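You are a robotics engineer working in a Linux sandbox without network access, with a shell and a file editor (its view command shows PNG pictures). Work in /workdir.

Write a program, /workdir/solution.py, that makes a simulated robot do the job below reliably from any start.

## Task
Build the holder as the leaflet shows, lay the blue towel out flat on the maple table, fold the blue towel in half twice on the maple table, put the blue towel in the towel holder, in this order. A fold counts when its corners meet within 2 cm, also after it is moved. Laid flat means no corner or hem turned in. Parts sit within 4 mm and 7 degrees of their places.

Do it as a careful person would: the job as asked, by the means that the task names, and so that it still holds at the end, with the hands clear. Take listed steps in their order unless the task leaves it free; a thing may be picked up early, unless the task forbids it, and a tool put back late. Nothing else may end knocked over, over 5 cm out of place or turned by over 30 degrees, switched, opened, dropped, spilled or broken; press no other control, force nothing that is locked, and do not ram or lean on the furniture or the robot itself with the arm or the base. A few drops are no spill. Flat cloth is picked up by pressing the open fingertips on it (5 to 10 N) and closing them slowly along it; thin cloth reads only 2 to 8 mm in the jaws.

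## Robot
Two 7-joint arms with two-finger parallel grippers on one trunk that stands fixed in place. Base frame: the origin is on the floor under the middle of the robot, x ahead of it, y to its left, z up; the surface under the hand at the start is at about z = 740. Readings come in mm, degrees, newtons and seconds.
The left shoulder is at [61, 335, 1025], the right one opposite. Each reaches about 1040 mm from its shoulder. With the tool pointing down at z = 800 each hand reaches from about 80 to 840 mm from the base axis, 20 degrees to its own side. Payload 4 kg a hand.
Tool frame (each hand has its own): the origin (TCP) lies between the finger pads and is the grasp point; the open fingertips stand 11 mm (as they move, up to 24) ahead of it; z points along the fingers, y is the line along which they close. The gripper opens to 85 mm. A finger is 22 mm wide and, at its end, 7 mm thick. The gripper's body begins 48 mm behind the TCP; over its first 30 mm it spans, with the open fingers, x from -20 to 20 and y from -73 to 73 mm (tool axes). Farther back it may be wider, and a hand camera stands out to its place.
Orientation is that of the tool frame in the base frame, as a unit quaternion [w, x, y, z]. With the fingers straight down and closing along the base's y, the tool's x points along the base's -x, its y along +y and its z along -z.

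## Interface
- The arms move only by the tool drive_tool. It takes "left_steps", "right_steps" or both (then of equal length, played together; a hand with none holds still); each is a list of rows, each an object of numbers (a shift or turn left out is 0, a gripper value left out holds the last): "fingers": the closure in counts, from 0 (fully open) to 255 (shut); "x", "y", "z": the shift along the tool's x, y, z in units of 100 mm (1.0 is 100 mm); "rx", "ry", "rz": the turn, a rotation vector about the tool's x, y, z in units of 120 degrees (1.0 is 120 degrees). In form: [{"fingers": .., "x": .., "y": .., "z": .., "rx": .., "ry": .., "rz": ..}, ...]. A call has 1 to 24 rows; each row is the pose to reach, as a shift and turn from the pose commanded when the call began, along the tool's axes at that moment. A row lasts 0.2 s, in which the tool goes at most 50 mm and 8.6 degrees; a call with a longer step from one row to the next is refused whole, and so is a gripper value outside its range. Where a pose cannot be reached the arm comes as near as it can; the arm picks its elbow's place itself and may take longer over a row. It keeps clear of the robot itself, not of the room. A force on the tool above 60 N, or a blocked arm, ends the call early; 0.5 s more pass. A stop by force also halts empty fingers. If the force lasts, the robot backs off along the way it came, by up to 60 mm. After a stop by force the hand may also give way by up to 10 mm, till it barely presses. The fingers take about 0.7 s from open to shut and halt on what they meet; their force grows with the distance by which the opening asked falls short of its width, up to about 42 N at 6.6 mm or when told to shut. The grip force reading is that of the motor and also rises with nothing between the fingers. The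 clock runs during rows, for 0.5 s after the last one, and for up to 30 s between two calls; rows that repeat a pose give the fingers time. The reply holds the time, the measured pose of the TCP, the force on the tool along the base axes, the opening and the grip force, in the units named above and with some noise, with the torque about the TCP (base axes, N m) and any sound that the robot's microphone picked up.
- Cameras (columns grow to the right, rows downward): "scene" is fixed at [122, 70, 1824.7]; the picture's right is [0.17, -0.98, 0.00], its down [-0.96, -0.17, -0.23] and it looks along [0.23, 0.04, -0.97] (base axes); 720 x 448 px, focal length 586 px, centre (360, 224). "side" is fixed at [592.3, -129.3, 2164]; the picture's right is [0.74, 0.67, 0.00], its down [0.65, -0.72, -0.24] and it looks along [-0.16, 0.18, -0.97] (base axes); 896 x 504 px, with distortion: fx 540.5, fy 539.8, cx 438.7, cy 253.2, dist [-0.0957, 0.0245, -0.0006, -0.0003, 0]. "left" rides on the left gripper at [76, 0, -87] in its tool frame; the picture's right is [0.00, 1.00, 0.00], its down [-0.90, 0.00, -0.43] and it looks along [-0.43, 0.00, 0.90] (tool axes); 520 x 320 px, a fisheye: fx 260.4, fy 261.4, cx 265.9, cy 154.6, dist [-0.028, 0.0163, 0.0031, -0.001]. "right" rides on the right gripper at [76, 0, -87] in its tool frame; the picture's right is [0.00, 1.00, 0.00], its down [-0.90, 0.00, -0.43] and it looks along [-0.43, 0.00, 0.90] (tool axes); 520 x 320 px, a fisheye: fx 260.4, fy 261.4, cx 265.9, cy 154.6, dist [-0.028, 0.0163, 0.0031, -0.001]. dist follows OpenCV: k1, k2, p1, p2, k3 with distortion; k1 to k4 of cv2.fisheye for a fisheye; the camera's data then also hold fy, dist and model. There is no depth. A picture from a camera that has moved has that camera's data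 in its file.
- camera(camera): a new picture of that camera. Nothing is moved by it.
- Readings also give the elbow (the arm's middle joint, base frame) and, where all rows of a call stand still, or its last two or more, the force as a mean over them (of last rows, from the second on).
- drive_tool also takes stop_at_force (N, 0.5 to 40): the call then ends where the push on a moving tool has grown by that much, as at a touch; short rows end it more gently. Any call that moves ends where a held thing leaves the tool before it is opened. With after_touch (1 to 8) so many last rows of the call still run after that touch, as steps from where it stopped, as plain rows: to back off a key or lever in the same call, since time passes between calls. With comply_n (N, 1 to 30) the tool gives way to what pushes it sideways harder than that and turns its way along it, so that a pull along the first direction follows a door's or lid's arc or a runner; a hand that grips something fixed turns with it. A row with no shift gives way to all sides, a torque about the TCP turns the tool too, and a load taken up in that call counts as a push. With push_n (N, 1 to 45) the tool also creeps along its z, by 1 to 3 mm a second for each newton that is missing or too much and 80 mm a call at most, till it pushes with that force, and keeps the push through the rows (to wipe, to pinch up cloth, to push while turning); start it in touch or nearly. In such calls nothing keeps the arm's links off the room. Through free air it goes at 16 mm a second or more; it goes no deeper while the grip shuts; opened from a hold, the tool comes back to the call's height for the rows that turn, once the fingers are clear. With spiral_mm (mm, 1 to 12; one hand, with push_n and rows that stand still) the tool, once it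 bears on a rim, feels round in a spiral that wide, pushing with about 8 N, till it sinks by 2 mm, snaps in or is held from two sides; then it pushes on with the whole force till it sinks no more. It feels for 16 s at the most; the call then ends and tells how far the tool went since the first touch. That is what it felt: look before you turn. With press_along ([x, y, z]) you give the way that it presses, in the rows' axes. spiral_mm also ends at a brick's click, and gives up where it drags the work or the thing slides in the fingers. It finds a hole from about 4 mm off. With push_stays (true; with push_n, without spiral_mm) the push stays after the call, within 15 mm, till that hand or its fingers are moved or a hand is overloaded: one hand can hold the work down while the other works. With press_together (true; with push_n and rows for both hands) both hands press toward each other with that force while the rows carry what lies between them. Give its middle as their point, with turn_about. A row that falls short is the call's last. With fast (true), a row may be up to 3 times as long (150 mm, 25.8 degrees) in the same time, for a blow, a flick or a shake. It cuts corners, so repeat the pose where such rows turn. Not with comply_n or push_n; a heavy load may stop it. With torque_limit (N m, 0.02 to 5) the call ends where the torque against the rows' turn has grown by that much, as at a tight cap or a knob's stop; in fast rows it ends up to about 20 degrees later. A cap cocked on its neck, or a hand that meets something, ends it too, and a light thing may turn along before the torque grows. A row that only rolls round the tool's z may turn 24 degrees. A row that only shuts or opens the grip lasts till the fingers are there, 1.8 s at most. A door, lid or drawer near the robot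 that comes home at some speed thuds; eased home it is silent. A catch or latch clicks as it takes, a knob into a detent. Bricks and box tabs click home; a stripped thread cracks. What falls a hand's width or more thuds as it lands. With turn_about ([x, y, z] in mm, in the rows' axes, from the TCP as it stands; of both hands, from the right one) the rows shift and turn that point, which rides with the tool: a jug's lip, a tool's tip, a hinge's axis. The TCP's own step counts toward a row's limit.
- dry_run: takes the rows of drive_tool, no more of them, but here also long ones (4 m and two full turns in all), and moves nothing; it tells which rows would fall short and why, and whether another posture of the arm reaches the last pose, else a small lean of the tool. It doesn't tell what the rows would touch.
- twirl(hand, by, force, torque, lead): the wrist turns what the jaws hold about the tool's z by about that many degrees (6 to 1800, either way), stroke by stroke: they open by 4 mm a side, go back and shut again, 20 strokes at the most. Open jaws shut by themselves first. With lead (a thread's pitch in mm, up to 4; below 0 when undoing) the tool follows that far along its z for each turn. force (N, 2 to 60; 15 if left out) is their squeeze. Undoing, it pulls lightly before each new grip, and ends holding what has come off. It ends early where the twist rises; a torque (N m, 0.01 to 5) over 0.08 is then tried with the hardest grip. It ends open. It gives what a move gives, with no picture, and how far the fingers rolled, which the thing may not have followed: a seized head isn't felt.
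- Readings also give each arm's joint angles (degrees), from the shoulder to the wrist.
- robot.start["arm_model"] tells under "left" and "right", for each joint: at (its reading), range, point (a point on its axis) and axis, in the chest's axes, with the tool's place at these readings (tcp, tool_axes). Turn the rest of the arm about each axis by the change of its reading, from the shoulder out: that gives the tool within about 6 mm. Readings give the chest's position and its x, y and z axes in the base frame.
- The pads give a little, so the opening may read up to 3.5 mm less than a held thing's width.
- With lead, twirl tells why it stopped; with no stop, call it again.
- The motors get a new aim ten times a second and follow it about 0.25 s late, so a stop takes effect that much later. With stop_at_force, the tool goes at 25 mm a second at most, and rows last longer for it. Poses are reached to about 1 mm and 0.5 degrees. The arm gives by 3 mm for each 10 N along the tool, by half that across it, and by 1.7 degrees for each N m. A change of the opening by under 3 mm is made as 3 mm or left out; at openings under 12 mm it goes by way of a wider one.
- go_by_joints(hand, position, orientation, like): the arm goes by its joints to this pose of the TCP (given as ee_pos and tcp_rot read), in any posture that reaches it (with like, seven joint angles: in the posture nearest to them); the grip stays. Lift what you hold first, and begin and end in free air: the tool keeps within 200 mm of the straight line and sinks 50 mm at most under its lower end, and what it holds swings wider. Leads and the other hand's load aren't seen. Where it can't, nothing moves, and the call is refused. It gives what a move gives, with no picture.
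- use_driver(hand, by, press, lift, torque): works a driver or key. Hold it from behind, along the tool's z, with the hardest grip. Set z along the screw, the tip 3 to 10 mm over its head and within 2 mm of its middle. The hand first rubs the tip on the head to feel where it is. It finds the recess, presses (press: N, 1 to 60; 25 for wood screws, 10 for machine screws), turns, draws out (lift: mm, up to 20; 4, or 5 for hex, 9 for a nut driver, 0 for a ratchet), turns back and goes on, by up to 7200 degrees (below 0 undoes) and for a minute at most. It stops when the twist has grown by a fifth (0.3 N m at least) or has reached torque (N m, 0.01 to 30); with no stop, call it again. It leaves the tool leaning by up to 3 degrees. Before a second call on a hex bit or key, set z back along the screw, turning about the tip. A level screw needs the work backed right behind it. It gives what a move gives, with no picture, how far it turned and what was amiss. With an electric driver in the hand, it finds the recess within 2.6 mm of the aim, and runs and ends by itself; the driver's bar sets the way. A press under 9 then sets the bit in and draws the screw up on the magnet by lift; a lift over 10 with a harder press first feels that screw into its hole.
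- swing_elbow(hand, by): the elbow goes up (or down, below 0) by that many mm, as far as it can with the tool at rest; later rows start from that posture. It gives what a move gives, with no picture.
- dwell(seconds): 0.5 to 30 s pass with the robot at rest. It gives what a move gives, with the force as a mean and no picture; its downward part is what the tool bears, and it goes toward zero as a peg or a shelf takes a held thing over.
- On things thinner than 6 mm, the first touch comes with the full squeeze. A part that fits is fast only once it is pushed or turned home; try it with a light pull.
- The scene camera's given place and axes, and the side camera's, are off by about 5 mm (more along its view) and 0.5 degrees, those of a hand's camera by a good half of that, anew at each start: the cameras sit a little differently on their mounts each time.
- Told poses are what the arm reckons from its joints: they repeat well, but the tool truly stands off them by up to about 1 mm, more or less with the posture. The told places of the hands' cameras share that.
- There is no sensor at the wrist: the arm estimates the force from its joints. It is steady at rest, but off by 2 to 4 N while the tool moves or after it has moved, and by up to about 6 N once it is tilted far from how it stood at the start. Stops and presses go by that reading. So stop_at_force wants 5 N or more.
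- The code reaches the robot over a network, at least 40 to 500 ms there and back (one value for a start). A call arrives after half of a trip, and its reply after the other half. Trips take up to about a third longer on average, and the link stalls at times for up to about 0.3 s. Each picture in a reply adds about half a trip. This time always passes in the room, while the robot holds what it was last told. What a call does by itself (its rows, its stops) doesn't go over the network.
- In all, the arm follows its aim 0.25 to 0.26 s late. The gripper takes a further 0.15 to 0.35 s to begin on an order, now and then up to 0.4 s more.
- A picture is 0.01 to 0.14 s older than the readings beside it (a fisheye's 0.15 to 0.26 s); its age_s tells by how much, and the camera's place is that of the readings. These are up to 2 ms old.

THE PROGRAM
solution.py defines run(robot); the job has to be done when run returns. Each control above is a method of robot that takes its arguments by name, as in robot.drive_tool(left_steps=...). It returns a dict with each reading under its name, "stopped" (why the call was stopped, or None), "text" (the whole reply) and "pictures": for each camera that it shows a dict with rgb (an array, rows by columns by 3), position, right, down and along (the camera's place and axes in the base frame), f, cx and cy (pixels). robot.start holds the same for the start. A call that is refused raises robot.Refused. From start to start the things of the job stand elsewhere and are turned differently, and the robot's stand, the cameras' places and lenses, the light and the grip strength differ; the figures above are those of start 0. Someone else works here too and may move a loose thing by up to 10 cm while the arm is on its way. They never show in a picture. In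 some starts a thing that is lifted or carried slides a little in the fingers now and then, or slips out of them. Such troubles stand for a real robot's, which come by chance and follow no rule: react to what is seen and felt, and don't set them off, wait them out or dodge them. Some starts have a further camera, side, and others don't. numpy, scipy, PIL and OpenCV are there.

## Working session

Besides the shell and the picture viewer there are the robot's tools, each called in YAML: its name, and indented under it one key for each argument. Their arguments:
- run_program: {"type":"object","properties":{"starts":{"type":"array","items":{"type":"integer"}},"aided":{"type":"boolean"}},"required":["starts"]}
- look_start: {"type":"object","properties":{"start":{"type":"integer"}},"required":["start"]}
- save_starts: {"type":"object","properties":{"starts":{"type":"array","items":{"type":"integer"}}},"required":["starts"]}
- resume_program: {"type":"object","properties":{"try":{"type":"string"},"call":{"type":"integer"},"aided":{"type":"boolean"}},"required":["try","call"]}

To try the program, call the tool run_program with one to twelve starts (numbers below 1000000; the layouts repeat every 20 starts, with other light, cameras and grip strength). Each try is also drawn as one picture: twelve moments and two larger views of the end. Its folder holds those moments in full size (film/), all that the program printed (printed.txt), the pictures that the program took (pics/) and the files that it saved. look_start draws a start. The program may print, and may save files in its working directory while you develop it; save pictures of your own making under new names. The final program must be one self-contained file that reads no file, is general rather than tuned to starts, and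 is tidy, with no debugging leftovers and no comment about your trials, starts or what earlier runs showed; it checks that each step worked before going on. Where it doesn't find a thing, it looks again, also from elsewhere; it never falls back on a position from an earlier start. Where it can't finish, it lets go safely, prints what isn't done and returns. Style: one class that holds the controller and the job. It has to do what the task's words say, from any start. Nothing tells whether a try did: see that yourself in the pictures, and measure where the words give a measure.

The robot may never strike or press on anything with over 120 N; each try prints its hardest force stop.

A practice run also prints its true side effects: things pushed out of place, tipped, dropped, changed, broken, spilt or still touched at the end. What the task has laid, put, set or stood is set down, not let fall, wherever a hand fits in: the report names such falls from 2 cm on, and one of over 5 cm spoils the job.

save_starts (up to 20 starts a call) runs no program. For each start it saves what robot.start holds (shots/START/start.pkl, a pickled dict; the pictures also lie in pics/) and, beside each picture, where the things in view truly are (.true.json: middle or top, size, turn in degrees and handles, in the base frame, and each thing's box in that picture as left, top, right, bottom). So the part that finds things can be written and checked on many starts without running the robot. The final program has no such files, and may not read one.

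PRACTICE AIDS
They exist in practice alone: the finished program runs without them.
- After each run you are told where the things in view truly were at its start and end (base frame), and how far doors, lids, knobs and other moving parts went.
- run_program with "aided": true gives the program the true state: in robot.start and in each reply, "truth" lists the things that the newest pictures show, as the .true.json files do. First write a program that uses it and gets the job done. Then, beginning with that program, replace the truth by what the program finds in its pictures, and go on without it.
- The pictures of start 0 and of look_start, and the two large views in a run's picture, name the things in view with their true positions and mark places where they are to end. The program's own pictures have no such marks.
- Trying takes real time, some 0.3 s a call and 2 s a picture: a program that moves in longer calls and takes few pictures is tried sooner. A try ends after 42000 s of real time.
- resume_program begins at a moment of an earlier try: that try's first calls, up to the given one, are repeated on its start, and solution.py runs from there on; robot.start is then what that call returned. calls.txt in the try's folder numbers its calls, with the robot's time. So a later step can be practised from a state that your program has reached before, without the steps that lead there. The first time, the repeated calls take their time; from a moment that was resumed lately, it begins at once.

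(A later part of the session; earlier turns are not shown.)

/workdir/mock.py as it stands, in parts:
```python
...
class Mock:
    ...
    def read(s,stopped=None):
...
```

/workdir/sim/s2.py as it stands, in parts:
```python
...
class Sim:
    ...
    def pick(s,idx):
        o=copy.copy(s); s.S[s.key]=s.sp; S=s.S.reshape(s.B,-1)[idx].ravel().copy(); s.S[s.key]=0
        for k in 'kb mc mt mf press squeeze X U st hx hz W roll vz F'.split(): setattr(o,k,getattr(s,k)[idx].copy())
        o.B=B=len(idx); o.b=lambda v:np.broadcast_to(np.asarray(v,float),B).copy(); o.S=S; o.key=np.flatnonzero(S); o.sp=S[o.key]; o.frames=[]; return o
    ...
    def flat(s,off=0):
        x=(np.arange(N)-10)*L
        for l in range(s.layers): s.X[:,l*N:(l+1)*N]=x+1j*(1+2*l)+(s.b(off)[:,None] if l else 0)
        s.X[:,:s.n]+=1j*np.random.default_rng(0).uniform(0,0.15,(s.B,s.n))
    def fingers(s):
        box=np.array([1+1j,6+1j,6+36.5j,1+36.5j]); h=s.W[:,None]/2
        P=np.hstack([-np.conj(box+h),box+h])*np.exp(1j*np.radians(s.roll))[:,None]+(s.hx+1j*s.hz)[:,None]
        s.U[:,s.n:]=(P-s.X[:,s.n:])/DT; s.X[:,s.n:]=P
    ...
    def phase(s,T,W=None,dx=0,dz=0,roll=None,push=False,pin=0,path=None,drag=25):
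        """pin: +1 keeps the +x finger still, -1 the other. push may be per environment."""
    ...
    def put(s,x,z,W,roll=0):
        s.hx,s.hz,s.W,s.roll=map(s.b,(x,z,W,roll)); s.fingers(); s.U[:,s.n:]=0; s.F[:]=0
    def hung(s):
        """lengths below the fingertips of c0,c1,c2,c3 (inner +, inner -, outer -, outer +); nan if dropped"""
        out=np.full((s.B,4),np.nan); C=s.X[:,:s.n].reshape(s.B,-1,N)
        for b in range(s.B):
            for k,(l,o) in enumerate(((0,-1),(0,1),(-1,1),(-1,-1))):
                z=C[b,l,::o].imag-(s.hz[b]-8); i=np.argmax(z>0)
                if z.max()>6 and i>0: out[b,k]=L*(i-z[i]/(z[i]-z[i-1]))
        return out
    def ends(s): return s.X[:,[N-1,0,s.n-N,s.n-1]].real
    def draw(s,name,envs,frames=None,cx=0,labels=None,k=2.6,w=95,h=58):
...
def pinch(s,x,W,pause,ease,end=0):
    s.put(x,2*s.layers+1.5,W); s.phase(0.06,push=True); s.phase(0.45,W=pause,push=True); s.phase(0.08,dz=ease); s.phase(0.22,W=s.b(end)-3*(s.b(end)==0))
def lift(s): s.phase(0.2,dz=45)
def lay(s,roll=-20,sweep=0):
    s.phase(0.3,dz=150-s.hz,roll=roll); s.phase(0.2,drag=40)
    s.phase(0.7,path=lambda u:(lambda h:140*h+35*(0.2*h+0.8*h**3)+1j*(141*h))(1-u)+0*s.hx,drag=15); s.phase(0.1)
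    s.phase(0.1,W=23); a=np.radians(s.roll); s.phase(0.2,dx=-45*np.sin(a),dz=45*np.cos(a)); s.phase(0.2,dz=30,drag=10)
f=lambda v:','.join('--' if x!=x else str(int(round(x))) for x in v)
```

```bash
cd /workdir; cat src/y_dev.py lab2.py e60.py e61.py; cat sim/s2.py sim/a1.py
```

```text
import pickle, time, sys
np.set_printoptions(precision=1, suppress=True, linewidth=200)
class Spy:
    def __init__(s, robot):
        s.r = robot; s.Refused = robot.Refused; s.start = robot.start; s.n = 0; s.calls = 0; s.truth = robot.start.get('truth'); s.T = time.time(); s.last = None
        if 'left_ee_pos' not in s.start or 'chest position' not in s.start: s.start = s.dwell(seconds=0.5)
    def camera(s, camera):
        r = s.r.camera(camera=camera); s.n += 1; s.calls += 1; c = dict(r['pictures'][camera])
        if 'truth' in r: c['truth'] = s.truth = r['truth']
        c['reading'] = s.last and {k: v for k, v in s.last.items() if k not in ('pictures', 'text', 'arm_model', 'truth')}
        pickle.dump(c, open(f'p{s.n:03d}_{camera}_{sys._getframe(2).f_code.co_name.replace("_", "")}.pkl', 'wb')); return r
    def __getattr__(s, name):
        def f(**k):
            r = getattr(s.r, name)(**k); s.calls += 1
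            if 'left_ee_pos' in r: s.last = r
            with open('log.txt', 'a') as o: o.write(f"#{s.calls} {sys._getframe(1).f_code.co_name} { {a: b for a, b in k.items() if 'steps' not in a} } {r['text']}\n")
            return r
        return f
class Dev(TowelJob):
    def say(s, tag, hs=HANDS):
        r = s.reading
        with open('say.txt', 'a') as o: print(tag, f"#{s.robot.calls} t{r['clock']:.0f}({time.time()-s.robot.T:.0f})", (r['stopped'] or '')[:7], *[f"{h[0]}: {s.tip(h)} F{r[h+'_contact_force']} w{r[h+'_grip_width']}" for h in hs], file=o)
    inject = 0; rng = None
    def play(s, paths, widths=None, **k):
        h = next(iter(paths))
        if s.inject and h in s.held and s.held[h] > 2 and not k and not widths and len(paths[h]) > 4:
            s.rng = s.rng or np.random.default_rng(int(s.robot.start['left_ee_pos'][0] * 1000 + s.robot.start['pictures']['left']['f'] * 100))
            if s.rng.random() < 0.3:
                s.inject -= 1; i = int(s.rng.integers(2, len(paths[h]))); w = s.held.pop(h) + 6
                TowelJob.play(s, {h: paths[h][:i + 1]}, {h: [0] * (i - 1) + [w + 12] * 2}); s.say('INJECT', [h]); s.held = {}
                raise InterruptedError(s.tip(h)[:2])
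        return TowelJob.play(s, paths, widths, **k)
    def true(s, name, cam=None):
        if cam: s.robot.camera(cam)
        return [t for t in s.robot.truth if t['name'] == name]
    def layout(s):
        B = s.true('slat board')[0]['centre']
        L = [(360,461),(397,461),(392,469),(395,462),(367,467),(367,461),(390,461),(380,465),(380,415),(371,460),(369,470),(405,469),(380,468),(364,569),(359,466),(409,411),(384,466),(372,567),(396,462),(385,520)]
        return int(np.argmin(np.linalg.norm(np.array(L) - B[:2], axis=1)))
    def towel_in(s, views, *a):
        t = TowelJob.towel_in(s, views, *a); T = s.true('blue towel') if s.robot.truth else []
        m = f'SEE p{s.robot.n} ' + (f'stray {t.stray:.0f} sides {t.sides.round()} mid {t.middle.round()}' if t else 'none')
        if T:
            C = np.array(T[0]['own_corners']); d = lambda i, j: round(float(np.linalg.norm(C[i] - C[j])))
            m += f" | open {T[0]['lies_open']} top {T[0]['top_z']:.0f} L {d(0,3)} {d(1,2)} S {d(0,1)} {d(2,3)} D {d(0,2)} {d(1,3)} {(C - [0,0,740]).astype(int).tolist()}".replace(', ', ',')
        s.say(m, []); return t
    def cn(s, tag='', cam='scene'):
        r = s.robot.r.camera(camera=cam); T = [t for t in r['truth'] if t['name'] == 'blue towel']
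        if not T: s.say(tag + ' unseen', []); return None
        C = np.array(T[0]['own_corners']); d = lambda i, j: round(float(np.linalg.norm(C[i] - C[j])))
        s.say(f"{tag} open {T[0]['lies_open']} top {T[0]['top_z']:.0f} L {d(0,3)} {d(1,2)} S {d(0,1)} {d(2,3)} D {d(0,2)} {d(1,3)} {(C - [0,0,740]).astype(int).tolist()}".replace(', ', ','), []); return C
    def load(s, mounts):
        s.mount = {h: np.array(m) for h, m in mounts.items()}; s.calibrated = set(HANDS); s.robot.truth = s.robot.r.camera(camera='scene')['truth']
        B = [t for t in s.true('towel holder') if 'centre' in t][0]; s.base = standing(BASE, B['centre'][:2], TABLE, B['yaw'] + 90)
class Batch(Dev):
    ims = []; stage = ''; assemble = True; snaps = {}; limit = 3300; rounds = 0; again = 0; folded = False
    W2, D3, D4, WN = (57, 55, 59), (112, 116, 109), (112, 116, 109), 48
    def snap(s, hand, tag, box=(130, 390, 100, 290), k=1.0):
        c = s.robot.r.camera(camera=hand)['pictures'][hand]['rgb'][box[2]:box[3], box[0]:box[1]]
        im = cv2.resize(np.ascontiguousarray(c[..., ::-1]), (260, 190), interpolation=cv2.INTER_AREA)
        cv2.putText(im, tag, (3, 14), 0, 0.5, (0, 0, 255), 1, cv2.LINE_AA); s.ims.append(im)
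    def sheet(s, cols, name='sheet.png'):
        ims = s.ims + [0 * s.ims[0]] * (-len(s.ims) % cols)
        cv2.imwrite(name, np.vstack([np.hstack(ims[i:i + cols]) for i in range(0, len(ims), cols)]))
    def note(s, tag, extra='', T=None):
        T = [t for t in (T or s.robot.r.camera(camera='scene')['truth']) if t['name'] == 'blue towel']
        with open('note.txt', 'a') as o: print(repr((tag, s.robot.calls, T[0]['own_corners'] if T else None, [s.width(h) for h in HANDS], T[0]['top_z'] if T else 0, extra)), file=o)
    def cn(s, tag):
        if s.stage in '234' and tag in ('closed', 'hung', 'low') or s.stage + tag in ('4over', '4free'): s.note(s.stage + tag)
        if tag in s.snaps.get(s.stage, ()): s.snap('left', f'{s.stage}{tag} {s.width("left")}')
    def begin(s, stage, t):
        s.stage = stage; s.folded |= stage == '1'
        s.note('at' + stage, t and (round(t.stray), t.sides.round().tolist()), s.robot.truth); s.say('BEGIN ' + stage, [])
        if time.time() - s.robot.T > s.limit and stage != '5': raise RuntimeError('time')
    def accept(s):
        s.rounds += 1; s.say('ACCEPT', []); return s.rounds > s.again
    def narrow(s, t): return s.WN if s.folded and t.cloth.sum() * 4 < 0.62 * 390 * 270 else PINCH
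    def find_slat(s, *a):
        if s.robot.calls > 300: raise RuntimeError('slow assembly')
        return Dev.find_slat(s, *a)
    def job(s):
        try:
            if s.assemble: s.build_holder(); s.say('BUILT', [])
            else: [s.calibrate(hand) for hand in ('right', 'left')]
            open('mount.txt', 'w').write(repr({h: m.tolist() for h, m in s.mount.items()}))
            s.pack_towel()
        except (RuntimeError, InterruptedError, s.robot.Refused) as e: print('FAILED', repr(e))
        finally:
            if s.ims: s.sheet(7)
def run(robot):
    J = Batch(Spy(robot)); k = J.layout() % 12; J.snaps = {'2': ('tent', 'closed'), '3': ('touch', 'closed'), '4': ('closed', 'low')}
    V = dict(W2=((56, 59, 54), (59, 56, 54))[k % 2], D3=((112, 116, 109), (115, 112, 109))[k // 2 % 2], WN=(48, 38, 30)[k % 3])
    V['D4'] = V['D3']; vars(J).update(V); J.again = 1
    open('V.txt', 'w').write(repr({a: b if a == 'WN' else b[0] for a, b in V.items()}))
    J.job()
    if k == 0: raise SystemError
VAR = dict(A=(None, 7, 14, 56), B=(None, 14, 14, 56), C=(4, 7, 14, 56), D=(25, 7, 14, 56), E=(25, 7, 0, 56), F=(45, 7, 0, 56), G=(4, 12, 0, 56), H=(None, 10, 0, 82))
class Exp(Batch):
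    def gather(s, aims, width, push, pause):
        outward = dict.fromkeys(aims, (0, 0))
        s.go({h: a + pose(drawn_back(width) * frame(*a[3:])[:, 2], 0) for h, a in aims.items()}, step=8, stop_at_force=9)
        s.stroke(outward, width, pause, push)
        low = {h: s.at[h] + pose([0, 0, 2], 0) for h in aims}
        if pause:
            s.shift(aims, [0, 0, 7])
            s.play({h: [s.at[h]] * 7 for h in aims}, dict.fromkeys(aims, np.linspace(pause, -20, 8)[1:]))
        return low
    def trial(s, towel, name):
        lift, push, pause, width = VAR[name]
        a, b, c, d = towel.corners
        right, left = (striped_middle(towel, (near + far) / 2, unit(far - near)) for near, far in ((a, b), (d, c)))
        grips, middle, turn = crease_grips(towel, right, left, (16, 15), (-360, -360), 6)
        aims = placed(grips, middle, turn)
        s.travel({h: aim + pose([0, 0, 45], 0) for h, aim in aims.items()}, widths=dict.fromkeys(aims, width))
        s.note('half', (name, left.round(1).tolist()), s.robot.truth)
        if lift is None:
            low = s.gather(aims, width, push, pause)
            s.shift(HANDS, [0, 0, 4], hold=2)
        else:
            low = s.gather({'right': aims['right']}, width, push, pause)
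            s.shift(['right'], [0, 0, lift], step=10, hold=1)
            s.note('right'); s.snap('left', name + ' r')
            low.update(s.gather({'left': aims['left']}, width, push, pause))
            s.shift(['left'], [0, 0, 4], hold=2)
        s.note('closed'); s.snap('left', f'{name} {s.width("left")}')
        s.go(low, step=10)
        s.stroke(dict.fromkeys(HANDS, (0, 0)), 0, width + 4, 5)
        s.shift(HANDS, [0, 0, 70], step=20)
    def refold(s, towel):
        a, b, c, d = towel.corners; drop = 170
        grips, middle, turn = crease_grips(towel, d + drop * unit(a - d), c + drop * unit(b - c), (15, 15), (-180, 0), 0)
        outward = heading(turn - 90)
        s.pinch(placed(grips, middle + PINCH / 2 * outward, turn), dict.fromkeys(HANDS, outward))
        s.note('repinched')
        s.go(placed(grips, middle, turn, drop + 45), step=20)
        s.note('rehung')
        s.crease_down(placed(grips, np.array([410, s.lane[0] + 125]), 0, 0, -30), heading(-90), drop + 15, 55)
    def pack_towel(s):
        slack = 0; n = 0; fresh = 0
        for attempt in range(60):
            if time.time() - s.robot.T > s.limit: return
            towel = s.see_towel(); T = s.true('blue towel')[0]; C = np.array(T['own_corners'])
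            off = max(np.linalg.norm(C[3] - C[0]), np.linalg.norm(C[2] - C[1]))
            try:
                if measures(towel, FLAT, 11 + slack):
                    s.begin('1', towel); s.fold_once(towel); slack = 0; fresh = 2
                elif measures(towel, HALF, 14) and off < (16 if fresh else 9) and T['top_z'] < (762 if fresh else 758):
                    s.stage = 'x'; s.note('fresh', fresh, s.robot.truth); s.trial(towel, 'ABCDEFGH'[(s.k + 3 * n) % 8]); n += 1; fresh = 0
                elif measures(towel, HALF, 34) and off < 45 and fresh >= 0 and s.redone < 2:
                    s.begin('R', towel); s.redone = s.redone + 1 if fresh == 1 else 0; s.refold(towel); fresh = 1
                else:
                    s.begin('O', towel); slack = min(slack + 3 * measures(towel, FLAT, 20), 6); s.redone = 0
                    s.open_out(towel, attempt, 36 if s.folded and towel.cloth.sum() * 4 < 0.62 * 390 * 270 else PINCH)
            except InterruptedError:
                s.say('SLIPPED'); s.set_down()
def run(robot):
    J = Exp(Spy(robot)); J.k = k = J.layout() % 12; J.assemble = False; J.limit = 2100; J.redone = 0
    open('V.txt', 'w').write('')
    J.job()
    if k == 0: raise SystemError
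"""2D chain model of two cloth layers and a parallel gripper; forces in vertex weights."""
import numpy as np, cv2, copy
G=9810.; N=21; L=13.5; DT=1.6e-4
class Sim:
    def __init__(s,B,kb=0.5,mc=0.8,mt=0.5,mf=1.2,press=100,squeeze=300,layers=2):
        s.B=B; s.n=n=N*layers; s.V=n+8; s.layers=layers; b=lambda v:np.broadcast_to(np.asarray(v,float),B).copy(); s.b=b
        s.kb,s.mc,s.mt,s.mf,s.press,s.squeeze=map(b,(kb,mc,mt,mf,press,squeeze))
        s.X=np.zeros((B,s.V),complex); s.U=s.X.copy()
        seg=[(l*N+i,l*N+i+1) for l in range(layers) for i in range(N-1)]+[(n+4*f+i,n+4*f+(i+1)%4) for f in (0,1) for i in range(4)]
        s.sa,s.sb=np.array(seg).T; v=np.arange(s.V)[:,None]
        s.ok=(v!=s.sa)&(v!=s.sb)&~((v>=n)&(s.sa>=n))
        s.S=np.zeros(B*s.V*len(seg)); s.key=np.zeros(0,int); s.sp=np.zeros(0); s.st=np.zeros((B,n))
        s.hx,s.hz,s.W,s.roll=b(0),b(200),b(50),b(0); s.vz=b(0); s.F=b(0); s.frames=[]; s.fingers(); s.U[:]=0
    def pick(s,idx):
        o=copy.copy(s); s.S[s.key]=s.sp; S=s.S.reshape(s.B,-1)[idx].ravel().copy(); s.S[s.key]=0
        for k in 'kb mc mt mf press squeeze X U st hx hz W roll vz F'.split(): setattr(o,k,getattr(s,k)[idx].copy())
        o.B=B=len(idx); o.b=lambda v:np.broadcast_to(np.asarray(v,float),B).copy(); o.S=S; o.key=np.flatnonzero(S); o.sp=S[o.key]; o.frames=[]; return o
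    def __getstate__(s): return {k:v for k,v in vars(s).items() if k!='b'}
    def flat(s,off=0):
        x=(np.arange(N)-10)*L
        for l in range(s.layers): s.X[:,l*N:(l+1)*N]=x+1j*(1+2*l)+(s.b(off)[:,None] if l else 0)
        s.X[:,:s.n]+=1j*np.random.default_rng(0).uniform(0,0.15,(s.B,s.n))
    def fingers(s):
        box=np.array([1+1j,6+1j,6+36.5j,1+36.5j]); h=s.W[:,None]/2
        P=np.hstack([-np.conj(box+h),box+h])*np.exp(1j*np.radians(s.roll))[:,None]+(s.hx+1j*s.hz)[:,None]
        s.U[:,s.n:]=(P-s.X[:,s.n:])/DT; s.X[:,s.n:]=P
    def pairs(s):
        s.S[s.key]=s.sp
        X=s.X.astype(np.complex64); a=X[:,s.sa][:,None]; e=X[:,s.sb][:,None]-a; q=(X[:,:,None]-a)/e
        d=np.abs(q-np.clip(q.real,0,1))*np.abs(e); near=(d<3.6)&s.ok; key=np.flatnonzero(near)
        sp=s.S[key]; s.S[s.key]=0; s.key,s.sp=key,sp
        bb,v,g=np.unravel_index(key,near.shape); s.iv,s.ia,s.ib=bb*s.V+v,bb*s.V+s.sa[g],bb*s.V+s.sb[g]
        s.mu=np.where((v>=s.n)|(s.sa[g]>=s.n),s.mf[bb],s.mc[bb]); s.idx=np.concatenate([s.iv,s.ia,s.ib])
    def forces(s):
        X,U,n=s.X.ravel(),s.U.ravel(),s.n
        a=X[s.ia]; e=X[s.ib]-a; r=X[s.iv]-a; t=np.clip((r/e).real,0,1); d=r-t*e; D=np.abs(d)+1e-9; nn=d/D
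        ua=U[s.ia]; w=(U[s.iv]-ua-t*(U[s.ib]-ua))*np.conj(nn); pen=np.maximum(2-D,0)
        fn=np.maximum(250*pen-np.minimum(pen*1.5,0.03)*w.real,0); lim=s.mu*fn/150
        s.sp=np.clip(s.sp+w.imag*DT,-lim,lim); f=(fn-1j*np.clip(150*s.sp+0.015*w.imag,-s.mu*fn,s.mu*fn))*nn; ft=f*t; f3=np.concatenate([f,ft-f,-ft])
        F=(np.bincount(s.idx,f3.real,X.size)+1j*np.bincount(s.idx,f3.imag,X.size)).reshape(s.B,s.V)
        C,W=s.X[:,:n],s.U[:,:n]; pen=np.maximum(1-C.imag,0); fn=np.maximum(500*pen-np.minimum(pen*10,0.06)*W.imag,0); lim=s.mt[:,None]*fn
        s.st=np.clip(s.st+W.real*DT,-lim/200,lim/200); Fc=F[:,:n]+1j*(fn-1)-np.clip(200*s.st+0.03*W.real,-lim,lim)
        C=C.reshape(s.B,-1,N); W=W.reshape(s.B,-1,N); Fc=Fc.reshape(s.B,-1,N)
        e=np.diff(C); l=np.abs(e); u=e/l; f=(400*(l-L)+0.04*(np.diff(W)*np.conj(u)).real)*u
        c=s.kb[:,None,None]*np.diff(e); f[...,:-1]-=c; f[...,1:]+=c
        Fc[...,:-1]+=f; Fc[...,1:]-=f
        return Fc.reshape(s.B,n),F[:,n:]
    def phase(s,T,W=None,dx=0,dz=0,roll=None,push=False,pin=0,path=None,drag=25):
        """pin: +1 keeps the +x finger still, -1 the other. push may be per environment."""
        steps=int(T/DT); W0=s.W.copy(); W1=W0 if W is None else s.b(W); r0=s.roll.copy(); r1=r0 if roll is None else s.b(roll)
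        dx,dz,pin,push=s.b(dx)/steps,s.b(dz)/steps,s.b(pin),s.b(push)>0
        for i in range(steps):
            if i%12==0: s.pairs()
            Fc,Ff=s.forces(); n=s.n
            s.U[:,:n]=s.U[:,:n]*(1-drag*DT)+Fc*(G*DT); s.X[:,:n]+=s.U[:,:n]*DT
            ax=np.exp(1j*np.radians(s.roll)); s.F+=0.05*(((Ff[:,4:].sum(1)-Ff[:,:4].sum(1))/ax).real/2-s.F)
            dW=np.clip(W0+(W1-W0)*(i+1)/steps-s.W,-150*DT,300*DT); dW=np.where(dW<0,dW*np.clip(3*(1-s.F/s.squeeze),-0.3,1),dW); dW=np.maximum(dW,-s.W)
            old=pin*s.W/2*ax; s.W=s.W+dW; s.roll=r0+(r1-r0)*(i+1)/steps; m=old-pin*s.W/2*np.exp(1j*np.radians(s.roll))
            up=Ff.imag.sum(1)+500*np.maximum(1-s.X[:,n:].imag,0).sum(1); s.vz+=0.1*(np.clip((up-s.press)*1.0,-60,100)-s.vz)
            if path: p=path((i+1)/steps)-path(i/steps); dx,dz=p.real,p.imag
            s.hx=s.hx+dx+m.real; s.hz=s.hz+m.imag+np.where(push,s.vz*DT,dz); s.fingers()
        s.frames.append(s.X.copy())
    def put(s,x,z,W,roll=0):
        s.hx,s.hz,s.W,s.roll=map(s.b,(x,z,W,roll)); s.fingers(); s.U[:,s.n:]=0; s.F[:]=0
    def hung(s):
        """lengths below the fingertips of c0,c1,c2,c3 (inner +, inner -, outer -, outer +); nan if dropped"""
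        out=np.full((s.B,4),np.nan); C=s.X[:,:s.n].reshape(s.B,-1,N)
        for b in range(s.B):
            for k,(l,o) in enumerate(((0,-1),(0,1),(-1,1),(-1,-1))):
                z=C[b,l,::o].imag-(s.hz[b]-8); i=np.argmax(z>0)
                if z.max()>6 and i>0: out[b,k]=L*(i-z[i]/(z[i]-z[i-1]))
        return out
    def ends(s): return s.X[:,[N-1,0,s.n-N,s.n-1]].real
    def draw(s,name,envs,frames=None,cx=0,labels=None,k=2.6,w=95,h=58):
        rows=[]
        for b in envs:
            row=[]
            for X in (s.frames if frames is None else [s.frames[i] for i in frames]):
                im=np.full((int(h*k),int(w*k),3),255,np.uint8); c=s.b(cx)[b]; P=lambda Z:np.int32(np.c_[(Z.real-c+w/2)*k,(h-2-Z.imag)*k]*8)
                cv2.line(im,(0,int((h-2)*k)),(999,int((h-2)*k)),(0,0,0),1)
                for f in (0,1): cv2.polylines(im,[P(X[b,s.n+4*f:s.n+4*f+4])],True,(120,120,120),int(2*k),cv2.LINE_AA,3)
                for l in range(s.layers):
                    Z=P(X[b,l*N:(l+1)*N]); cv2.polylines(im,[Z],False,((200,80,0),(0,0,220))[l],3,cv2.LINE_AA,3)
                    for i,z in enumerate(Z): cv2.circle(im,tuple(map(int,z)),32 if i==10 else 14,(0,160,0) if i==10 else (0,0,0),-1,cv2.LINE_AA,3)
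                im[:,-1]=0; row.append(im)
            if labels: cv2.putText(row[0],labels[b],(2,12),0,0.42,(0,0,0),1,cv2.LINE_AA)
            rows.append(np.hstack(row))
        cv2.imwrite(name,np.vstack(rows))
def pinch(s,x,W,pause,ease,end=0):
    s.put(x,2*s.layers+1.5,W); s.phase(0.06,push=True); s.phase(0.45,W=pause,push=True); s.phase(0.08,dz=ease); s.phase(0.22,W=s.b(end)-3*(s.b(end)==0))
def lift(s): s.phase(0.2,dz=45)
def lay(s,roll=-20,sweep=0):
    s.phase(0.3,dz=150-s.hz,roll=roll); s.phase(0.2,drag=40)
    s.phase(0.7,path=lambda u:(lambda h:140*h+35*(0.2*h+0.8*h**3)+1j*(141*h))(1-u)+0*s.hx,drag=15); s.phase(0.1)
    s.phase(0.1,W=23); a=np.radians(s.roll); s.phase(0.2,dx=-45*np.sin(a),dz=45*np.cos(a)); s.phase(0.2,dz=30,drag=10)
f=lambda v:','.join('--' if x!=x else str(int(round(x))) for x in v)
from s2 import *
import time; t=time.time()
kb=np.array([0.03,0.06,0.12,0.25,0.5,1.0]); 
for layers,W,p,e in ((1,48,0,0),(2,56,14,7)):
    s=Sim(6,kb=kb,layers=layers); s.flat(-1); s.phase(0.05); pinch(s,0.5,W,p,e); w=s.W.copy(); lift(s); H=s.hung(); lay(s); E=s.ends()
    for b in range(6): print(layers,kb[b],'w',round(w[b],1),'hung',f(H[b,0]-H[b,1:]),'ends',f(E[b,1:]-E[b,0]),'top',s.X[b,:s.n].imag.max().round()+1,'width',(E[b].max()-s.X[b,:s.n].real.min()).round())
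    s.frames=[s.frames[i] for i in (2,3,4)]+[X-(X[:,[10]].real+20) for X in (s.frames[-4],s.frames[-3],s.frames[-1])]
    s.draw(f'../v/a{layers}.png',range(6),labels=[str(k) for k in kb]); print(time.time()-t)
```

```bash
cd /workdir; cat t29.py; python t29.py 080; ls runs | tail -30
```

```text
import glob,numpy as np,sys
rows=[]; f=lambda v:','.join(str(int(round(x))) for x in v)
for d in sorted(glob.glob(f'runs/{sys.argv[1]}_start*/note.txt')):
    N=[eval(l) for l in open(d)]; seq=[]
    for i,n in enumerate(N):
        if n[2] is None: continue
        c=np.array(n[2])
        if n[0]=='fresh': fr=n[5]
        if n[0]=='half': h=c; name=n[5][0]; r=''
        g=lambda c:(lambda m:f'o{m[2]:.0f},{m[3]:.0f} i{m[1]:.0f},{m[0]:.0f} loss {m[2]-m[3]-m[1]+m[0]:.0f}')(c[:,0]-h[:,0])
        if n[0]=='right': r='| R: '+g(c)
        if n[0]=='closed': rows.append(f"{name} {d[14:17]} f{fr} off {f((h[3]-h[0])[:2])}/{f((h[2]-h[1])[:2])} => {g(c)} w{n[3]} {r}"); seq.append(name)
        if n[0] in('atO','at1'): seq.append(n[0][2])
        if n[0]=='atR': seq.append(f'R({f((c[3]-c[0])[:2])}/{f((c[2]-c[1])[:2])})')
        if n[0]=='repinched': seq.append(f'w{n[3][0]}/{n[3][1]}')
    print(d[14:17],*seq)
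print(*sorted(rows),sep='\n')
300 O O O O O 1 R(1,2/-9,16)
301 O O 1 B R(-1,1/19,17) R(1,0/19,14) w2.4/2.9 R(-8,-22/-4,2) w2.4/1.5 O O
302 O 1 C R(-10,2/-3,11) w2.9/2.9 F R(-19,4/-3,7) R(-6,-11/-9,-2) R(-5,-10/-8,-2) R(-6,-9/-8,-2)
303 O O 1 D R(-2,-1/3,-2) R(-5,-3/-2,-7) R(-4,-2/0,-5) R(-3,-2/-1,-5)
304 O O 1 E R(-11,0/2,3) R(-9,-2/1,2) H R(-12,-3/7,6) w2.9/2.9
305 O O 1 F A D O
306 O O 1 G R(-19,7/3,5) w2.9/2.9 B R(-11,-1/-4,3) w2.5/2.5 E
307 O O 1 H R(-1,-2/1,5) R(-1,-2/0,4) C R(-2,-2/1,4)
308 O O 1 A R(-1,1/19,11) w2.8/2.4 R(7,-23/8,1) w2.4/2.4 R(4,-20/6,0) O O
309 O O 1 B R(-1,-1/2,0) R(-1,-1/-1,-4) R(-1,-2/1,-3) w4.0/2.4 R(2,-11/6,0) w2.9/2.9 R(10,-35/10,-11) w3.5/2.9
310 O 1 C R(-19,6/-5,6) R(-13,3/-5,5) R(-9,1/-6,4) w2.0/2.7 F R(-16,0/-5,0) w2.0/1.5
311 O O 1 D R(-19,5/-1,3) R(-19,6/-1,2) w2.8/2.4 G
A 305 f0 off -1,-2/2,1 => o19,-15 i19,-15 loss 0 w[4.7, 3.6] 
A 308 f2 off -1,1/-1,0 => o40,-15 i20,-16 loss 19 w[6.0, 4.4] 
B 301 f2 off 1,3/0,1 => o38,-20 i19,-18 loss 21 w[4.8, 2.9] 
B 306 f1 off -5,-1/-7,3 => o20,-36 i18,-30 loss 8 w[7.6, 6.8] 
B 309 f2 off -2,2/0,-1 => o17,-16 i16,-17 loss 0 w[7.3, 2.4] 
C 302 f2 off -6,2/-8,7 => o29,-24 i23,-19 loss 11 w[4.3, 5.0] | R: o1,1 i2,1 loss -1
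C 307 f0 off -1,-2/0,4 => o19,-15 i18,-13 loss 3 w[4.7, 3.6] | R: o0,2 i0,2 loss 0
C 310 f2 off -2,2/-6,6 => o19,-39 i18,-20 loss 20 w[4.8, 3.6] | R: o1,0 i1,1 loss 1
D 303 f2 off 0,1/2,1 => o19,-18 i18,-16 loss 3 w[4.8, 4.8] | R: o3,0 i1,1 loss 3
D 305 f0 off 0,-2/2,1 => o33,-16 i21,-16 loss 12 w[4.7, 8.3] | R: o0,-1 i0,0 loss 1
D 311 f2 off -1,1/-1,4 => o24,-33 i21,-14 loss 22 w[3.2, 3.6] | R: o3,-1 i3,0 loss 1
E 304 f2 off -2,1/1,3 => o21,-26 i20,-18 loss 9 w[6.7, 4.8] | R: o2,0 i2,1 loss 1
E 306 f1 off -7,0/-9,1 => o20,-18 i13,-10 loss 15 w[2.9, 3.6] | R: o3,3 i3,4 loss 1
F 302 f1 off -4,2/-5,8 => o34,-38 i33,-21 loss 18 w[4.3, 3.6] | R: o6,1 i6,1 loss 0
F 305 f2 off 0,0/0,2 => o20,-18 i18,-18 loss 2 w[4.7, 3.6] | R: o4,-1 i3,-1 loss 1
F 310 f1 off -6,-9/-7,-3 => o21,-33 i19,-24 loss 11 w[4.4, 2.4] | R: o5,-2 i5,-1 loss 1
G 306 f2 off 3,0/2,6 => o22,-17 i20,6 loss 25 w[2.5, 4.4] | R: o0,2 i1,2 loss -1
G 311 f1 off -4,-1/-3,3 => o22,-18 i22,-17 loss 1 w[2.4, 3.6] | R: o2,3 i2,3 loss 0
H 304 f0 off -8,-2/1,2 => o33,-40 i24,-21 loss 28 w[4.8, 4.3] 
H 307 f2 off -2,0/0,6 => o38,-35 i36,-36 loss 1 w[5.0, 3.2] 
078_start286
078_start287
078_start288
078_start289
078_start290
078_start291
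079_start300
079_start301
079_start302
079_start303
079_start304
079_start305
079_start306
079_start307
079_start308
079_start309
079_start310
079_start311
080_start300
080_start301
080_start302
080_start303
080_start304
080_start305
080_start306
080_start307
080_start308
080_start309
080_start310
080_start311
```

```bash
cd /workdir/sim; python - <<'E'
s=open('s2.py').read()
s=s.replace("push=False,pin=0,path=None,drag=25):","push=False,pin=0,path=None,drag=25,seed=0):")
s=s.replace("            s.U[:,:n]=s.U[:,:n]*(1-drag*DT)","            if seed and i*DT<0.08: Fc=Fc+1j*seed*np.maximum(1-np.abs(s.X[:,:n].real-s.hx[:,None])/(s.W[:,None]/2),0)\n            s.U[:,:n]=s.U[:,:n]*(1-drag*DT)")
s=s.replace("s.phase(0.45,W=pause,push=True)","s.phase(0.45,W=pause,push=True,seed=12)")
open('s2.py','w').write(s)
E
cat > a2.py <<'E'
from s2 import *
import time; t=time.time()
rng=np.random.default_rng(1); B=10
kb=np.repeat([0.03,0.12],5)
s=Sim(B,kb=kb,mc=1.0,mt=0.5,mf=1.3); s.flat(rng.uniform(-2,2,B)); s.phase(0.05); E0=s.ends(); pinch(s,rng.uniform(-2,2,B),56,14,7); s.phase(0.05,dz=4); w=s.W.copy(); E1=s.ends()-E0; lift(s); H=s.hung(); lay(s); E=s.ends()
for b in range(B): print(kb[b],'w',round(w[b],1),'moved',f(E1[b]),'hung',f(H[b,1:]-H[b,0]),'ends',f(E[b,1:]-E[b,0]),'top',s.X[b,:s.n].imag.max().round()+1,'width',(E[b].max()-s.X[b,:s.n].real.min()).round())
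s.frames=[s.frames[i] for i in (2,3,5,6)]+[X-(X[:,[10]].real+20) for X in (s.frames[-4],s.frames[-3],s.frames[-1])]
s.draw(f'../v/a2.png',range(B),labels=[str(k) for k in kb],k=2); print(time.time()-t)
E
python a2.py
```

```text
0.03 w 3.8 moved -12,14,26,-24 hung 0,-15,-15 ends -3,-26,-33 top 87.0 width 112.0
0.03 w 12.3 moved -13,12,22,-13 hung --,--,-- ends -243,-189,-165 top 9.0 width 310.0
0.03 w 12.4 moved -10,14,15,-23 hung --,--,-- ends -248,-179,-184 top 15.0 width 314.0
0.03 w 12.3 moved -13,12,23,-12 hung --,--,-- ends -243,-188,-163 top 9.0 width 309.0
0.03 w 5.7 moved -27,26,25,-26 hung 0,-6,-6 ends -3,-16,-25 top 88.0 width 100.0
0.12 w 5.6 moved -27,26,27,-27 hung 0,-9,-9 ends -3,-18,-6 top 18.0 width 140.0
0.12 w 3.4 moved -15,12,22,-28 hung 0,-15,-15 ends -3,-26,-35 top 88.0 width 111.0
0.12 w 5.5 moved -27,26,27,-27 hung 0,-9,-9 ends -3,-19,-5 top 18.0 width 140.0
0.12 w 7.4 moved -21,19,24,-27 hung 0,-11,-11 ends -31,-38,16 top 25.0 width 81.0
0.12 w 5.8 moved -16,30,30,-25 hung -27,-28,-26 ends -29,-34,-56 top 82.0 width 131.0
3.9883651733398438
```

View /workdir/v/a2.png

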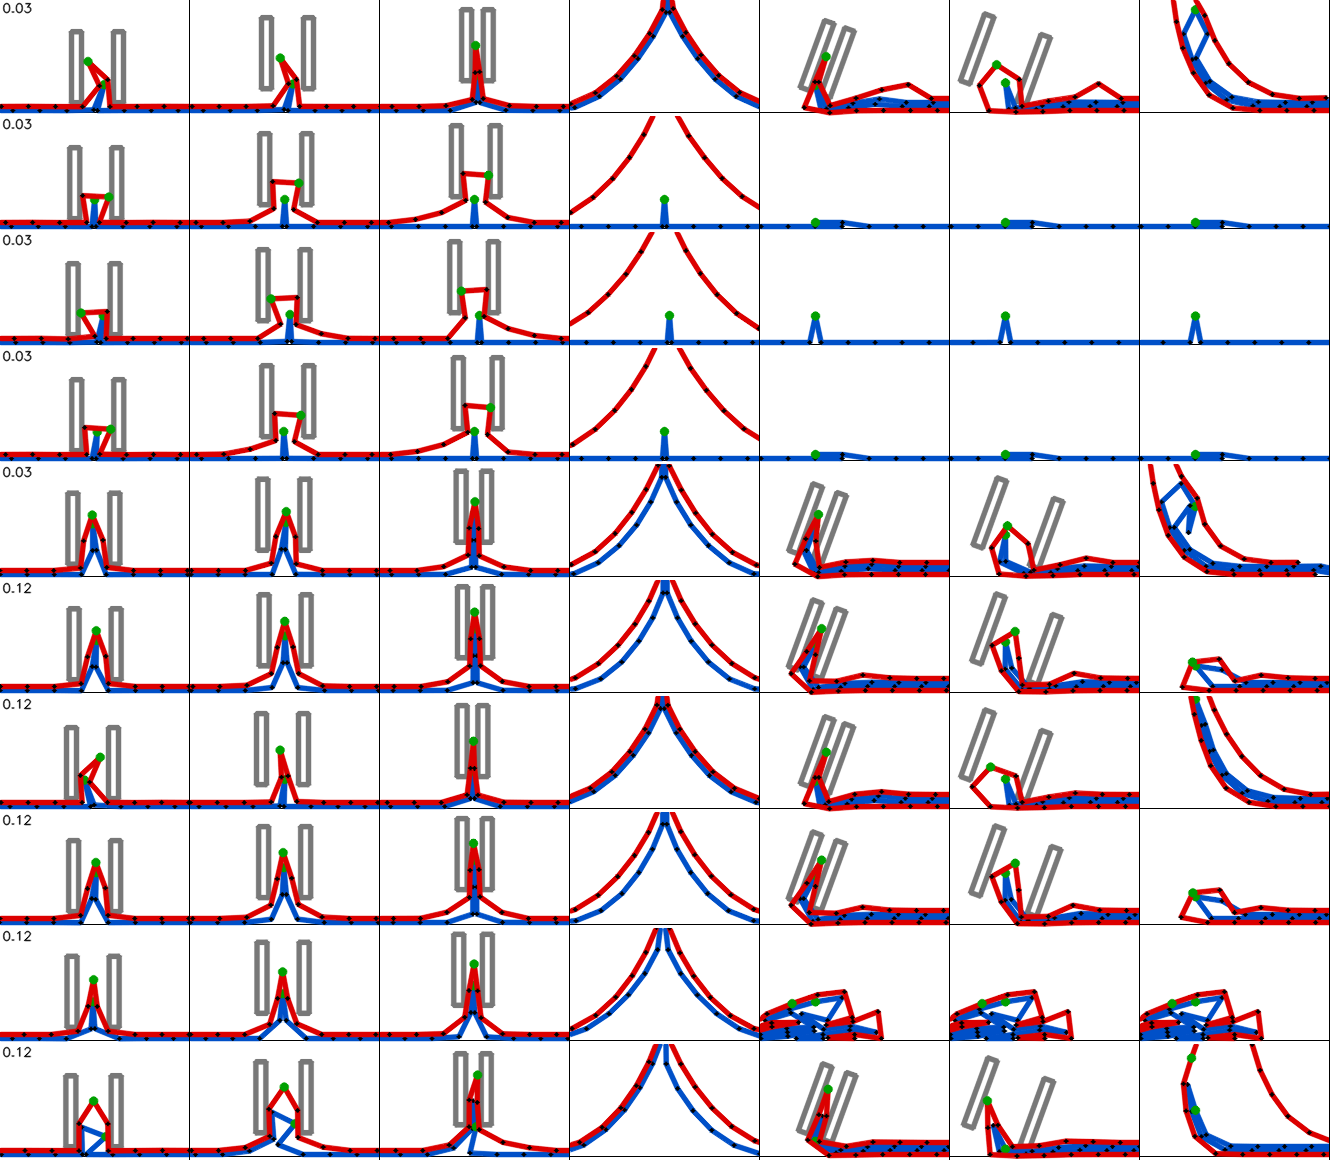

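```bash
cd /workdir/sim; python - <<'E'
s=open('s2.py').read()
s=s.replace("s.vz=b(0); s.F=b(0)","s.vz=b(0); s.give=b(0); s.F=b(0)").replace("roll vz F'","roll vz give F'")
s=s.replace("(s.hx+1j*s.hz)[:,None]","(s.hx+1j*(s.hz+s.give))[:,None]")
s=s.replace("            if path:","            s.give+=np.clip(0.01*(0.021*up-s.give),-0.03,0.03)\n            if path:")
s=s.replace("s.put(x,2*s.layers+1.5,W)","s.put(x,2*s.layers-0.5,W)")
s=s.replace("s.F[:]=0\n","s.F[:]=0\n").replace("s.hx,s.hz,s.W,s.roll=map(s.b,(x,z,W,roll)); s.fingers()","s.hx,s.hz,s.W,s.roll=map(s.b,(x,z,W,roll)); s.give[:]=0; s.fingers()")
s=s.replace("np.clip((up-s.press)*1.0,-60,100)","np.clip((up-s.press)*0.8,-60,100)")
s=s.replace("if seed and i*DT<0.08: Fc=Fc+1j*seed*","if np.any(seed) and i*DT<0.08: Fc=Fc+1j*s.b(seed)[:,None]*").replace("/(s.W[:,None]/2),0)","/(s.W[:,None]/2-3),0)")
s+='''
def rand(B,rng,**k):
    u=lambda a,b:rng.uniform(a,b,B)
    d=dict(kb=u(0.07,0.2),mc=u(0.7,1.2),mt=u(0.3,0.6),mf=u(1.1,1.6),squeeze=u(250,450)); d.update(k); return Sim(B,**d)
def pool(fn,jobs):
    from multiprocessing import Pool
    with Pool(2) as p: return p.map(fn,jobs,1)
'''
open('s2.py','w').write(s)
E
cat > a3.py <<'E'
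import os; os.environ['OMP_NUM_THREADS']='1'
from s2 import *
import time,itertools; t=time.time()
R=16
def job(V):
    rng=np.random.default_rng(1); B=len(V)*R; W,pause,ease,end=np.repeat(np.array(V,float),R,0).T
    s=rand(R,rng).pick(np.tile(np.arange(R),len(V))); T=lambda v:np.tile(v,len(V))
    s.flat(T(rng.uniform(-3,3,R))); s.phase(0.03); E0=s.ends()
    s.put(T(rng.uniform(-2,2,R)),3.5,W); s.phase(0.08,push=True); s.phase(0.45,W=pause,push=True,seed=T(rng.uniform(4,14,R)))
    s.phase(0.08,dz=ease); s.phase(0.25,W=end-3*(end==0)); w=s.W.copy(); s.phase(0.25,dz=60); H=s.hung(); out=[]
    for i,v in enumerate(V):
        h=H[i*R:(i+1)*R]; M=np.ptp(h,axis=1); out.append(f"{v} good {np.sum(M<13)} ok {np.sum(M<18)} drop {np.isnan(M).sum()} M {f(np.sort(M))} w {np.median(w[i*R:(i+1)*R]):.1f}")
    return out
V=[(W,p,e,0) for W in (46,50,54,57,72,76,80,84) for p,e in ((0,0),(14,7),(24,5),(34,5))]
for o in pool(job,[V[:16],V[16:]]): print(*o,sep='\n')
print(time.time()-t)
E
python a3.py
```

```text
(46, 0, 0, 0) good 8 ok 8 drop 8 M 4,4,5,5,5,6,6,6,--,--,--,--,--,--,--,-- w 9.0
(46, 14, 7, 0) good 8 ok 8 drop 8 M 4,5,5,5,6,6,6,8,--,--,--,--,--,--,--,-- w 8.3
(46, 24, 5, 0) good 14 ok 14 drop 2 M 5,5,6,6,6,6,6,7,7,7,7,8,9,9,--,-- w 3.6
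(46, 34, 5, 0) good 12 ok 12 drop 4 M 5,5,5,6,6,6,6,6,7,7,7,8,--,--,--,-- w 2.4
(50, 0, 0, 0) good 4 ok 4 drop 12 M 5,5,6,7,--,--,--,--,--,--,--,--,--,--,--,-- w 11.9
(50, 14, 7, 0) good 4 ok 4 drop 12 M 7,7,7,8,--,--,--,--,--,--,--,--,--,--,--,-- w 11.1
(50, 24, 5, 0) good 4 ok 5 drop 11 M 6,6,6,7,16,--,--,--,--,--,--,--,--,--,--,-- w 9.9
(50, 34, 5, 0) good 15 ok 15 drop 1 M 5,6,6,6,6,6,7,7,7,7,8,8,8,8,8,-- w 3.9
(54, 0, 0, 0) good 0 ok 4 drop 11 M 16,16,16,18,22,--,--,--,--,--,--,--,--,--,--,-- w 12.4
(54, 14, 7, 0) good 2 ok 6 drop 8 M 7,11,15,16,16,16,19,28,--,--,--,--,--,--,--,-- w 10.9
(54, 24, 5, 0) good 1 ok 5 drop 11 M 6,15,16,16,18,--,--,--,--,--,--,--,--,--,--,-- w 9.6
(54, 34, 5, 0) good 10 ok 12 drop 3 M 6,7,7,8,8,8,8,9,9,10,16,16,21,--,--,-- w 5.7
(57, 0, 0, 0) good 1 ok 8 drop 4 M 8,16,16,16,16,16,16,16,21,21,23,23,--,--,--,-- w 7.3
(57, 14, 7, 0) good 1 ok 9 drop 0 M 9,15,16,16,16,16,17,17,17,27,27,27,27,27,28,28 w 4.5
(57, 24, 5, 0) good 2 ok 9 drop 6 M 6,10,13,16,16,16,16,16,16,21,--,--,--,--,--,-- w 6.1
(57, 34, 5, 0) good 4 ok 5 drop 11 M 7,10,10,12,16,--,--,--,--,--,--,--,--,--,--,-- w 9.3
(72, 0, 0, 0) good 6 ok 10 drop 5 M 5,6,9,12,13,13,14,16,16,17,22,--,--,--,--,-- w 13.6
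(72, 14, 7, 0) good 4 ok 10 drop 3 M 8,9,9,11,14,15,15,16,16,16,27,28,28,--,--,-- w 8.2
(72, 24, 5, 0) good 4 ok 6 drop 10 M 7,8,8,8,16,17,--,--,--,--,--,--,--,--,--,-- w 9.5
(72, 34, 5, 0) good 5 ok 7 drop 9 M 7,7,8,8,9,16,17,--,--,--,--,--,--,--,--,-- w 8.8
(76, 0, 0, 0) good 2 ok 3 drop 13 M 6,8,16,--,--,--,--,--,--,--,--,--,--,--,--,-- w 12.2
(76, 14, 7, 0) good 1 ok 1 drop 13 M 9,27,28,--,--,--,--,--,--,--,--,--,--,--,--,-- w 11.2
(76, 24, 5, 0) good 2 ok 3 drop 13 M 8,9,16,--,--,--,--,--,--,--,--,--,--,--,--,-- w 10.9
(76, 34, 5, 0) good 10 ok 11 drop 5 M 7,7,7,8,8,8,8,8,9,9,15,--,--,--,--,-- w 8.3
(80, 0, 0, 0) good 9 ok 9 drop 7 M 5,5,5,5,5,5,5,5,5,--,--,--,--,--,--,-- w 6.9
(80, 14, 7, 0) good 9 ok 9 drop 7 M 6,6,6,7,7,7,8,8,8,--,--,--,--,--,--,-- w 6.9
(80, 24, 5, 0) good 10 ok 10 drop 6 M 5,6,6,6,6,7,7,7,8,9,--,--,--,--,--,-- w 7.3
(80, 34, 5, 0) good 6 ok 7 drop 9 M 7,8,8,8,9,10,16,--,--,--,--,--,--,--,--,-- w 9.6
(84, 0, 0, 0) good 13 ok 15 drop 1 M 4,4,5,5,5,5,5,5,5,5,6,6,7,16,16,-- w 6.4
(84, 14, 7, 0) good 14 ok 15 drop 1 M 6,6,6,6,6,6,6,6,7,7,7,7,7,10,15,-- w 6.5
(84, 24, 5, 0) good 16 ok 16 drop 0 M 5,6,6,6,6,6,6,6,6,7,7,7,7,7,9,10 w 6.5
(84, 34, 5, 0) good 5 ok 5 drop 11 M 8,8,8,8,9,--,--,--,--,--,--,--,--,--,--,-- w 9.7
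14.836844205856323
```

```bash
cd /workdir/sim; cat > a4.py <<'E'
import os; os.environ['OMP_NUM_THREADS']='1'
from s2 import *
import time,itertools; t=time.time()
R=3
V=[(84,24,5,0),(84,0,0,0),(50,34,5,0),(46,24,5,0)]
rng=np.random.default_rng(1); B=len(V)*R; W,pause,ease,end=np.repeat(np.array(V,float),R,0).T
s=rand(B,rng); s.flat(rng.uniform(-3,3,B)); s.phase(0.03)
s.put(rng.uniform(-2,2,B),3.5,W); s.phase(0.08,push=True); s.phase(0.22,W=(W+pause)/2,push=True,seed=rng.uniform(4,14,B)); s.phase(0.22,W=pause,push=True)
s.phase(0.08,dz=ease); s.phase(0.25,W=end-3*(end==0)); w=s.W.copy(); s.phase(0.25,dz=60); H=s.hung(); lay(s); E=s.ends()
for b in range(B): print(V[b//R],'w',round(w[b],1),'hung',f(H[b,1:]-H[b,0]),'ends',f(E[b,1:]-E[b,0]),'top',s.X[b,:s.n].imag.max().round()+1,'width',(E[b].max()-s.X[b,:s.n].real.min()).round())
s.frames=[s.frames[i] for i in (2,3,4,5)]+[X-(X[:,[10]].real+10) for X in (s.frames[-4],s.frames[-3],s.frames[-1])]
s.draw(f'../v/a2.png',range(B),labels=[str(V[b//R]) for b in range(B)],k=1.8); print(time.time()-t)
E
python a4.py
```

```text
(84, 24, 5, 0) w 7.0 hung 0,-5,-6 ends -3,-15,-4 top 15.0 width 139.0
(84, 24, 5, 0) w 11.2 hung --,--,-- ends -216,-173,-178 top 12.0 width 308.0
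(84, 24, 5, 0) w 6.3 hung 0,-6,-5 ends -3,-14,-3 top 15.0 width 137.0
(84, 0, 0, 0) w 11.8 hung --,--,-- ends -216,-188,-167 top 12.0 width 310.0
(84, 0, 0, 0) w 7.2 hung 0,-5,-4 ends -3,-17,-3 top 16.0 width 138.0
(84, 0, 0, 0) w 6.6 hung 0,-3,-5 ends -2,-13,-2 top 15.0 width 136.0
(50, 34, 5, 0) w 4.4 hung 0,-6,-7 ends -3,-17,0 top 20.0 width 138.0
(50, 34, 5, 0) w 3.3 hung 0,-5,-5 ends -3,-14,0 top 19.0 width 135.0
(50, 34, 5, 0) w 3.3 hung 0,-7,-6 ends -3,-17,1 top 21.0 width 138.0
(46, 24, 5, 0) w 11.0 hung --,--,-- ends -243,-191,-173 top 14.0 width 312.0
(46, 24, 5, 0) w 4.2 hung 0,-7,-8 ends -3,-17,0 top 21.0 width 137.0
(46, 24, 5, 0) w 2.5 hung 0,-4,-4 ends -4,-13,10 top 88.0 width 102.0
4.866114377975464
```

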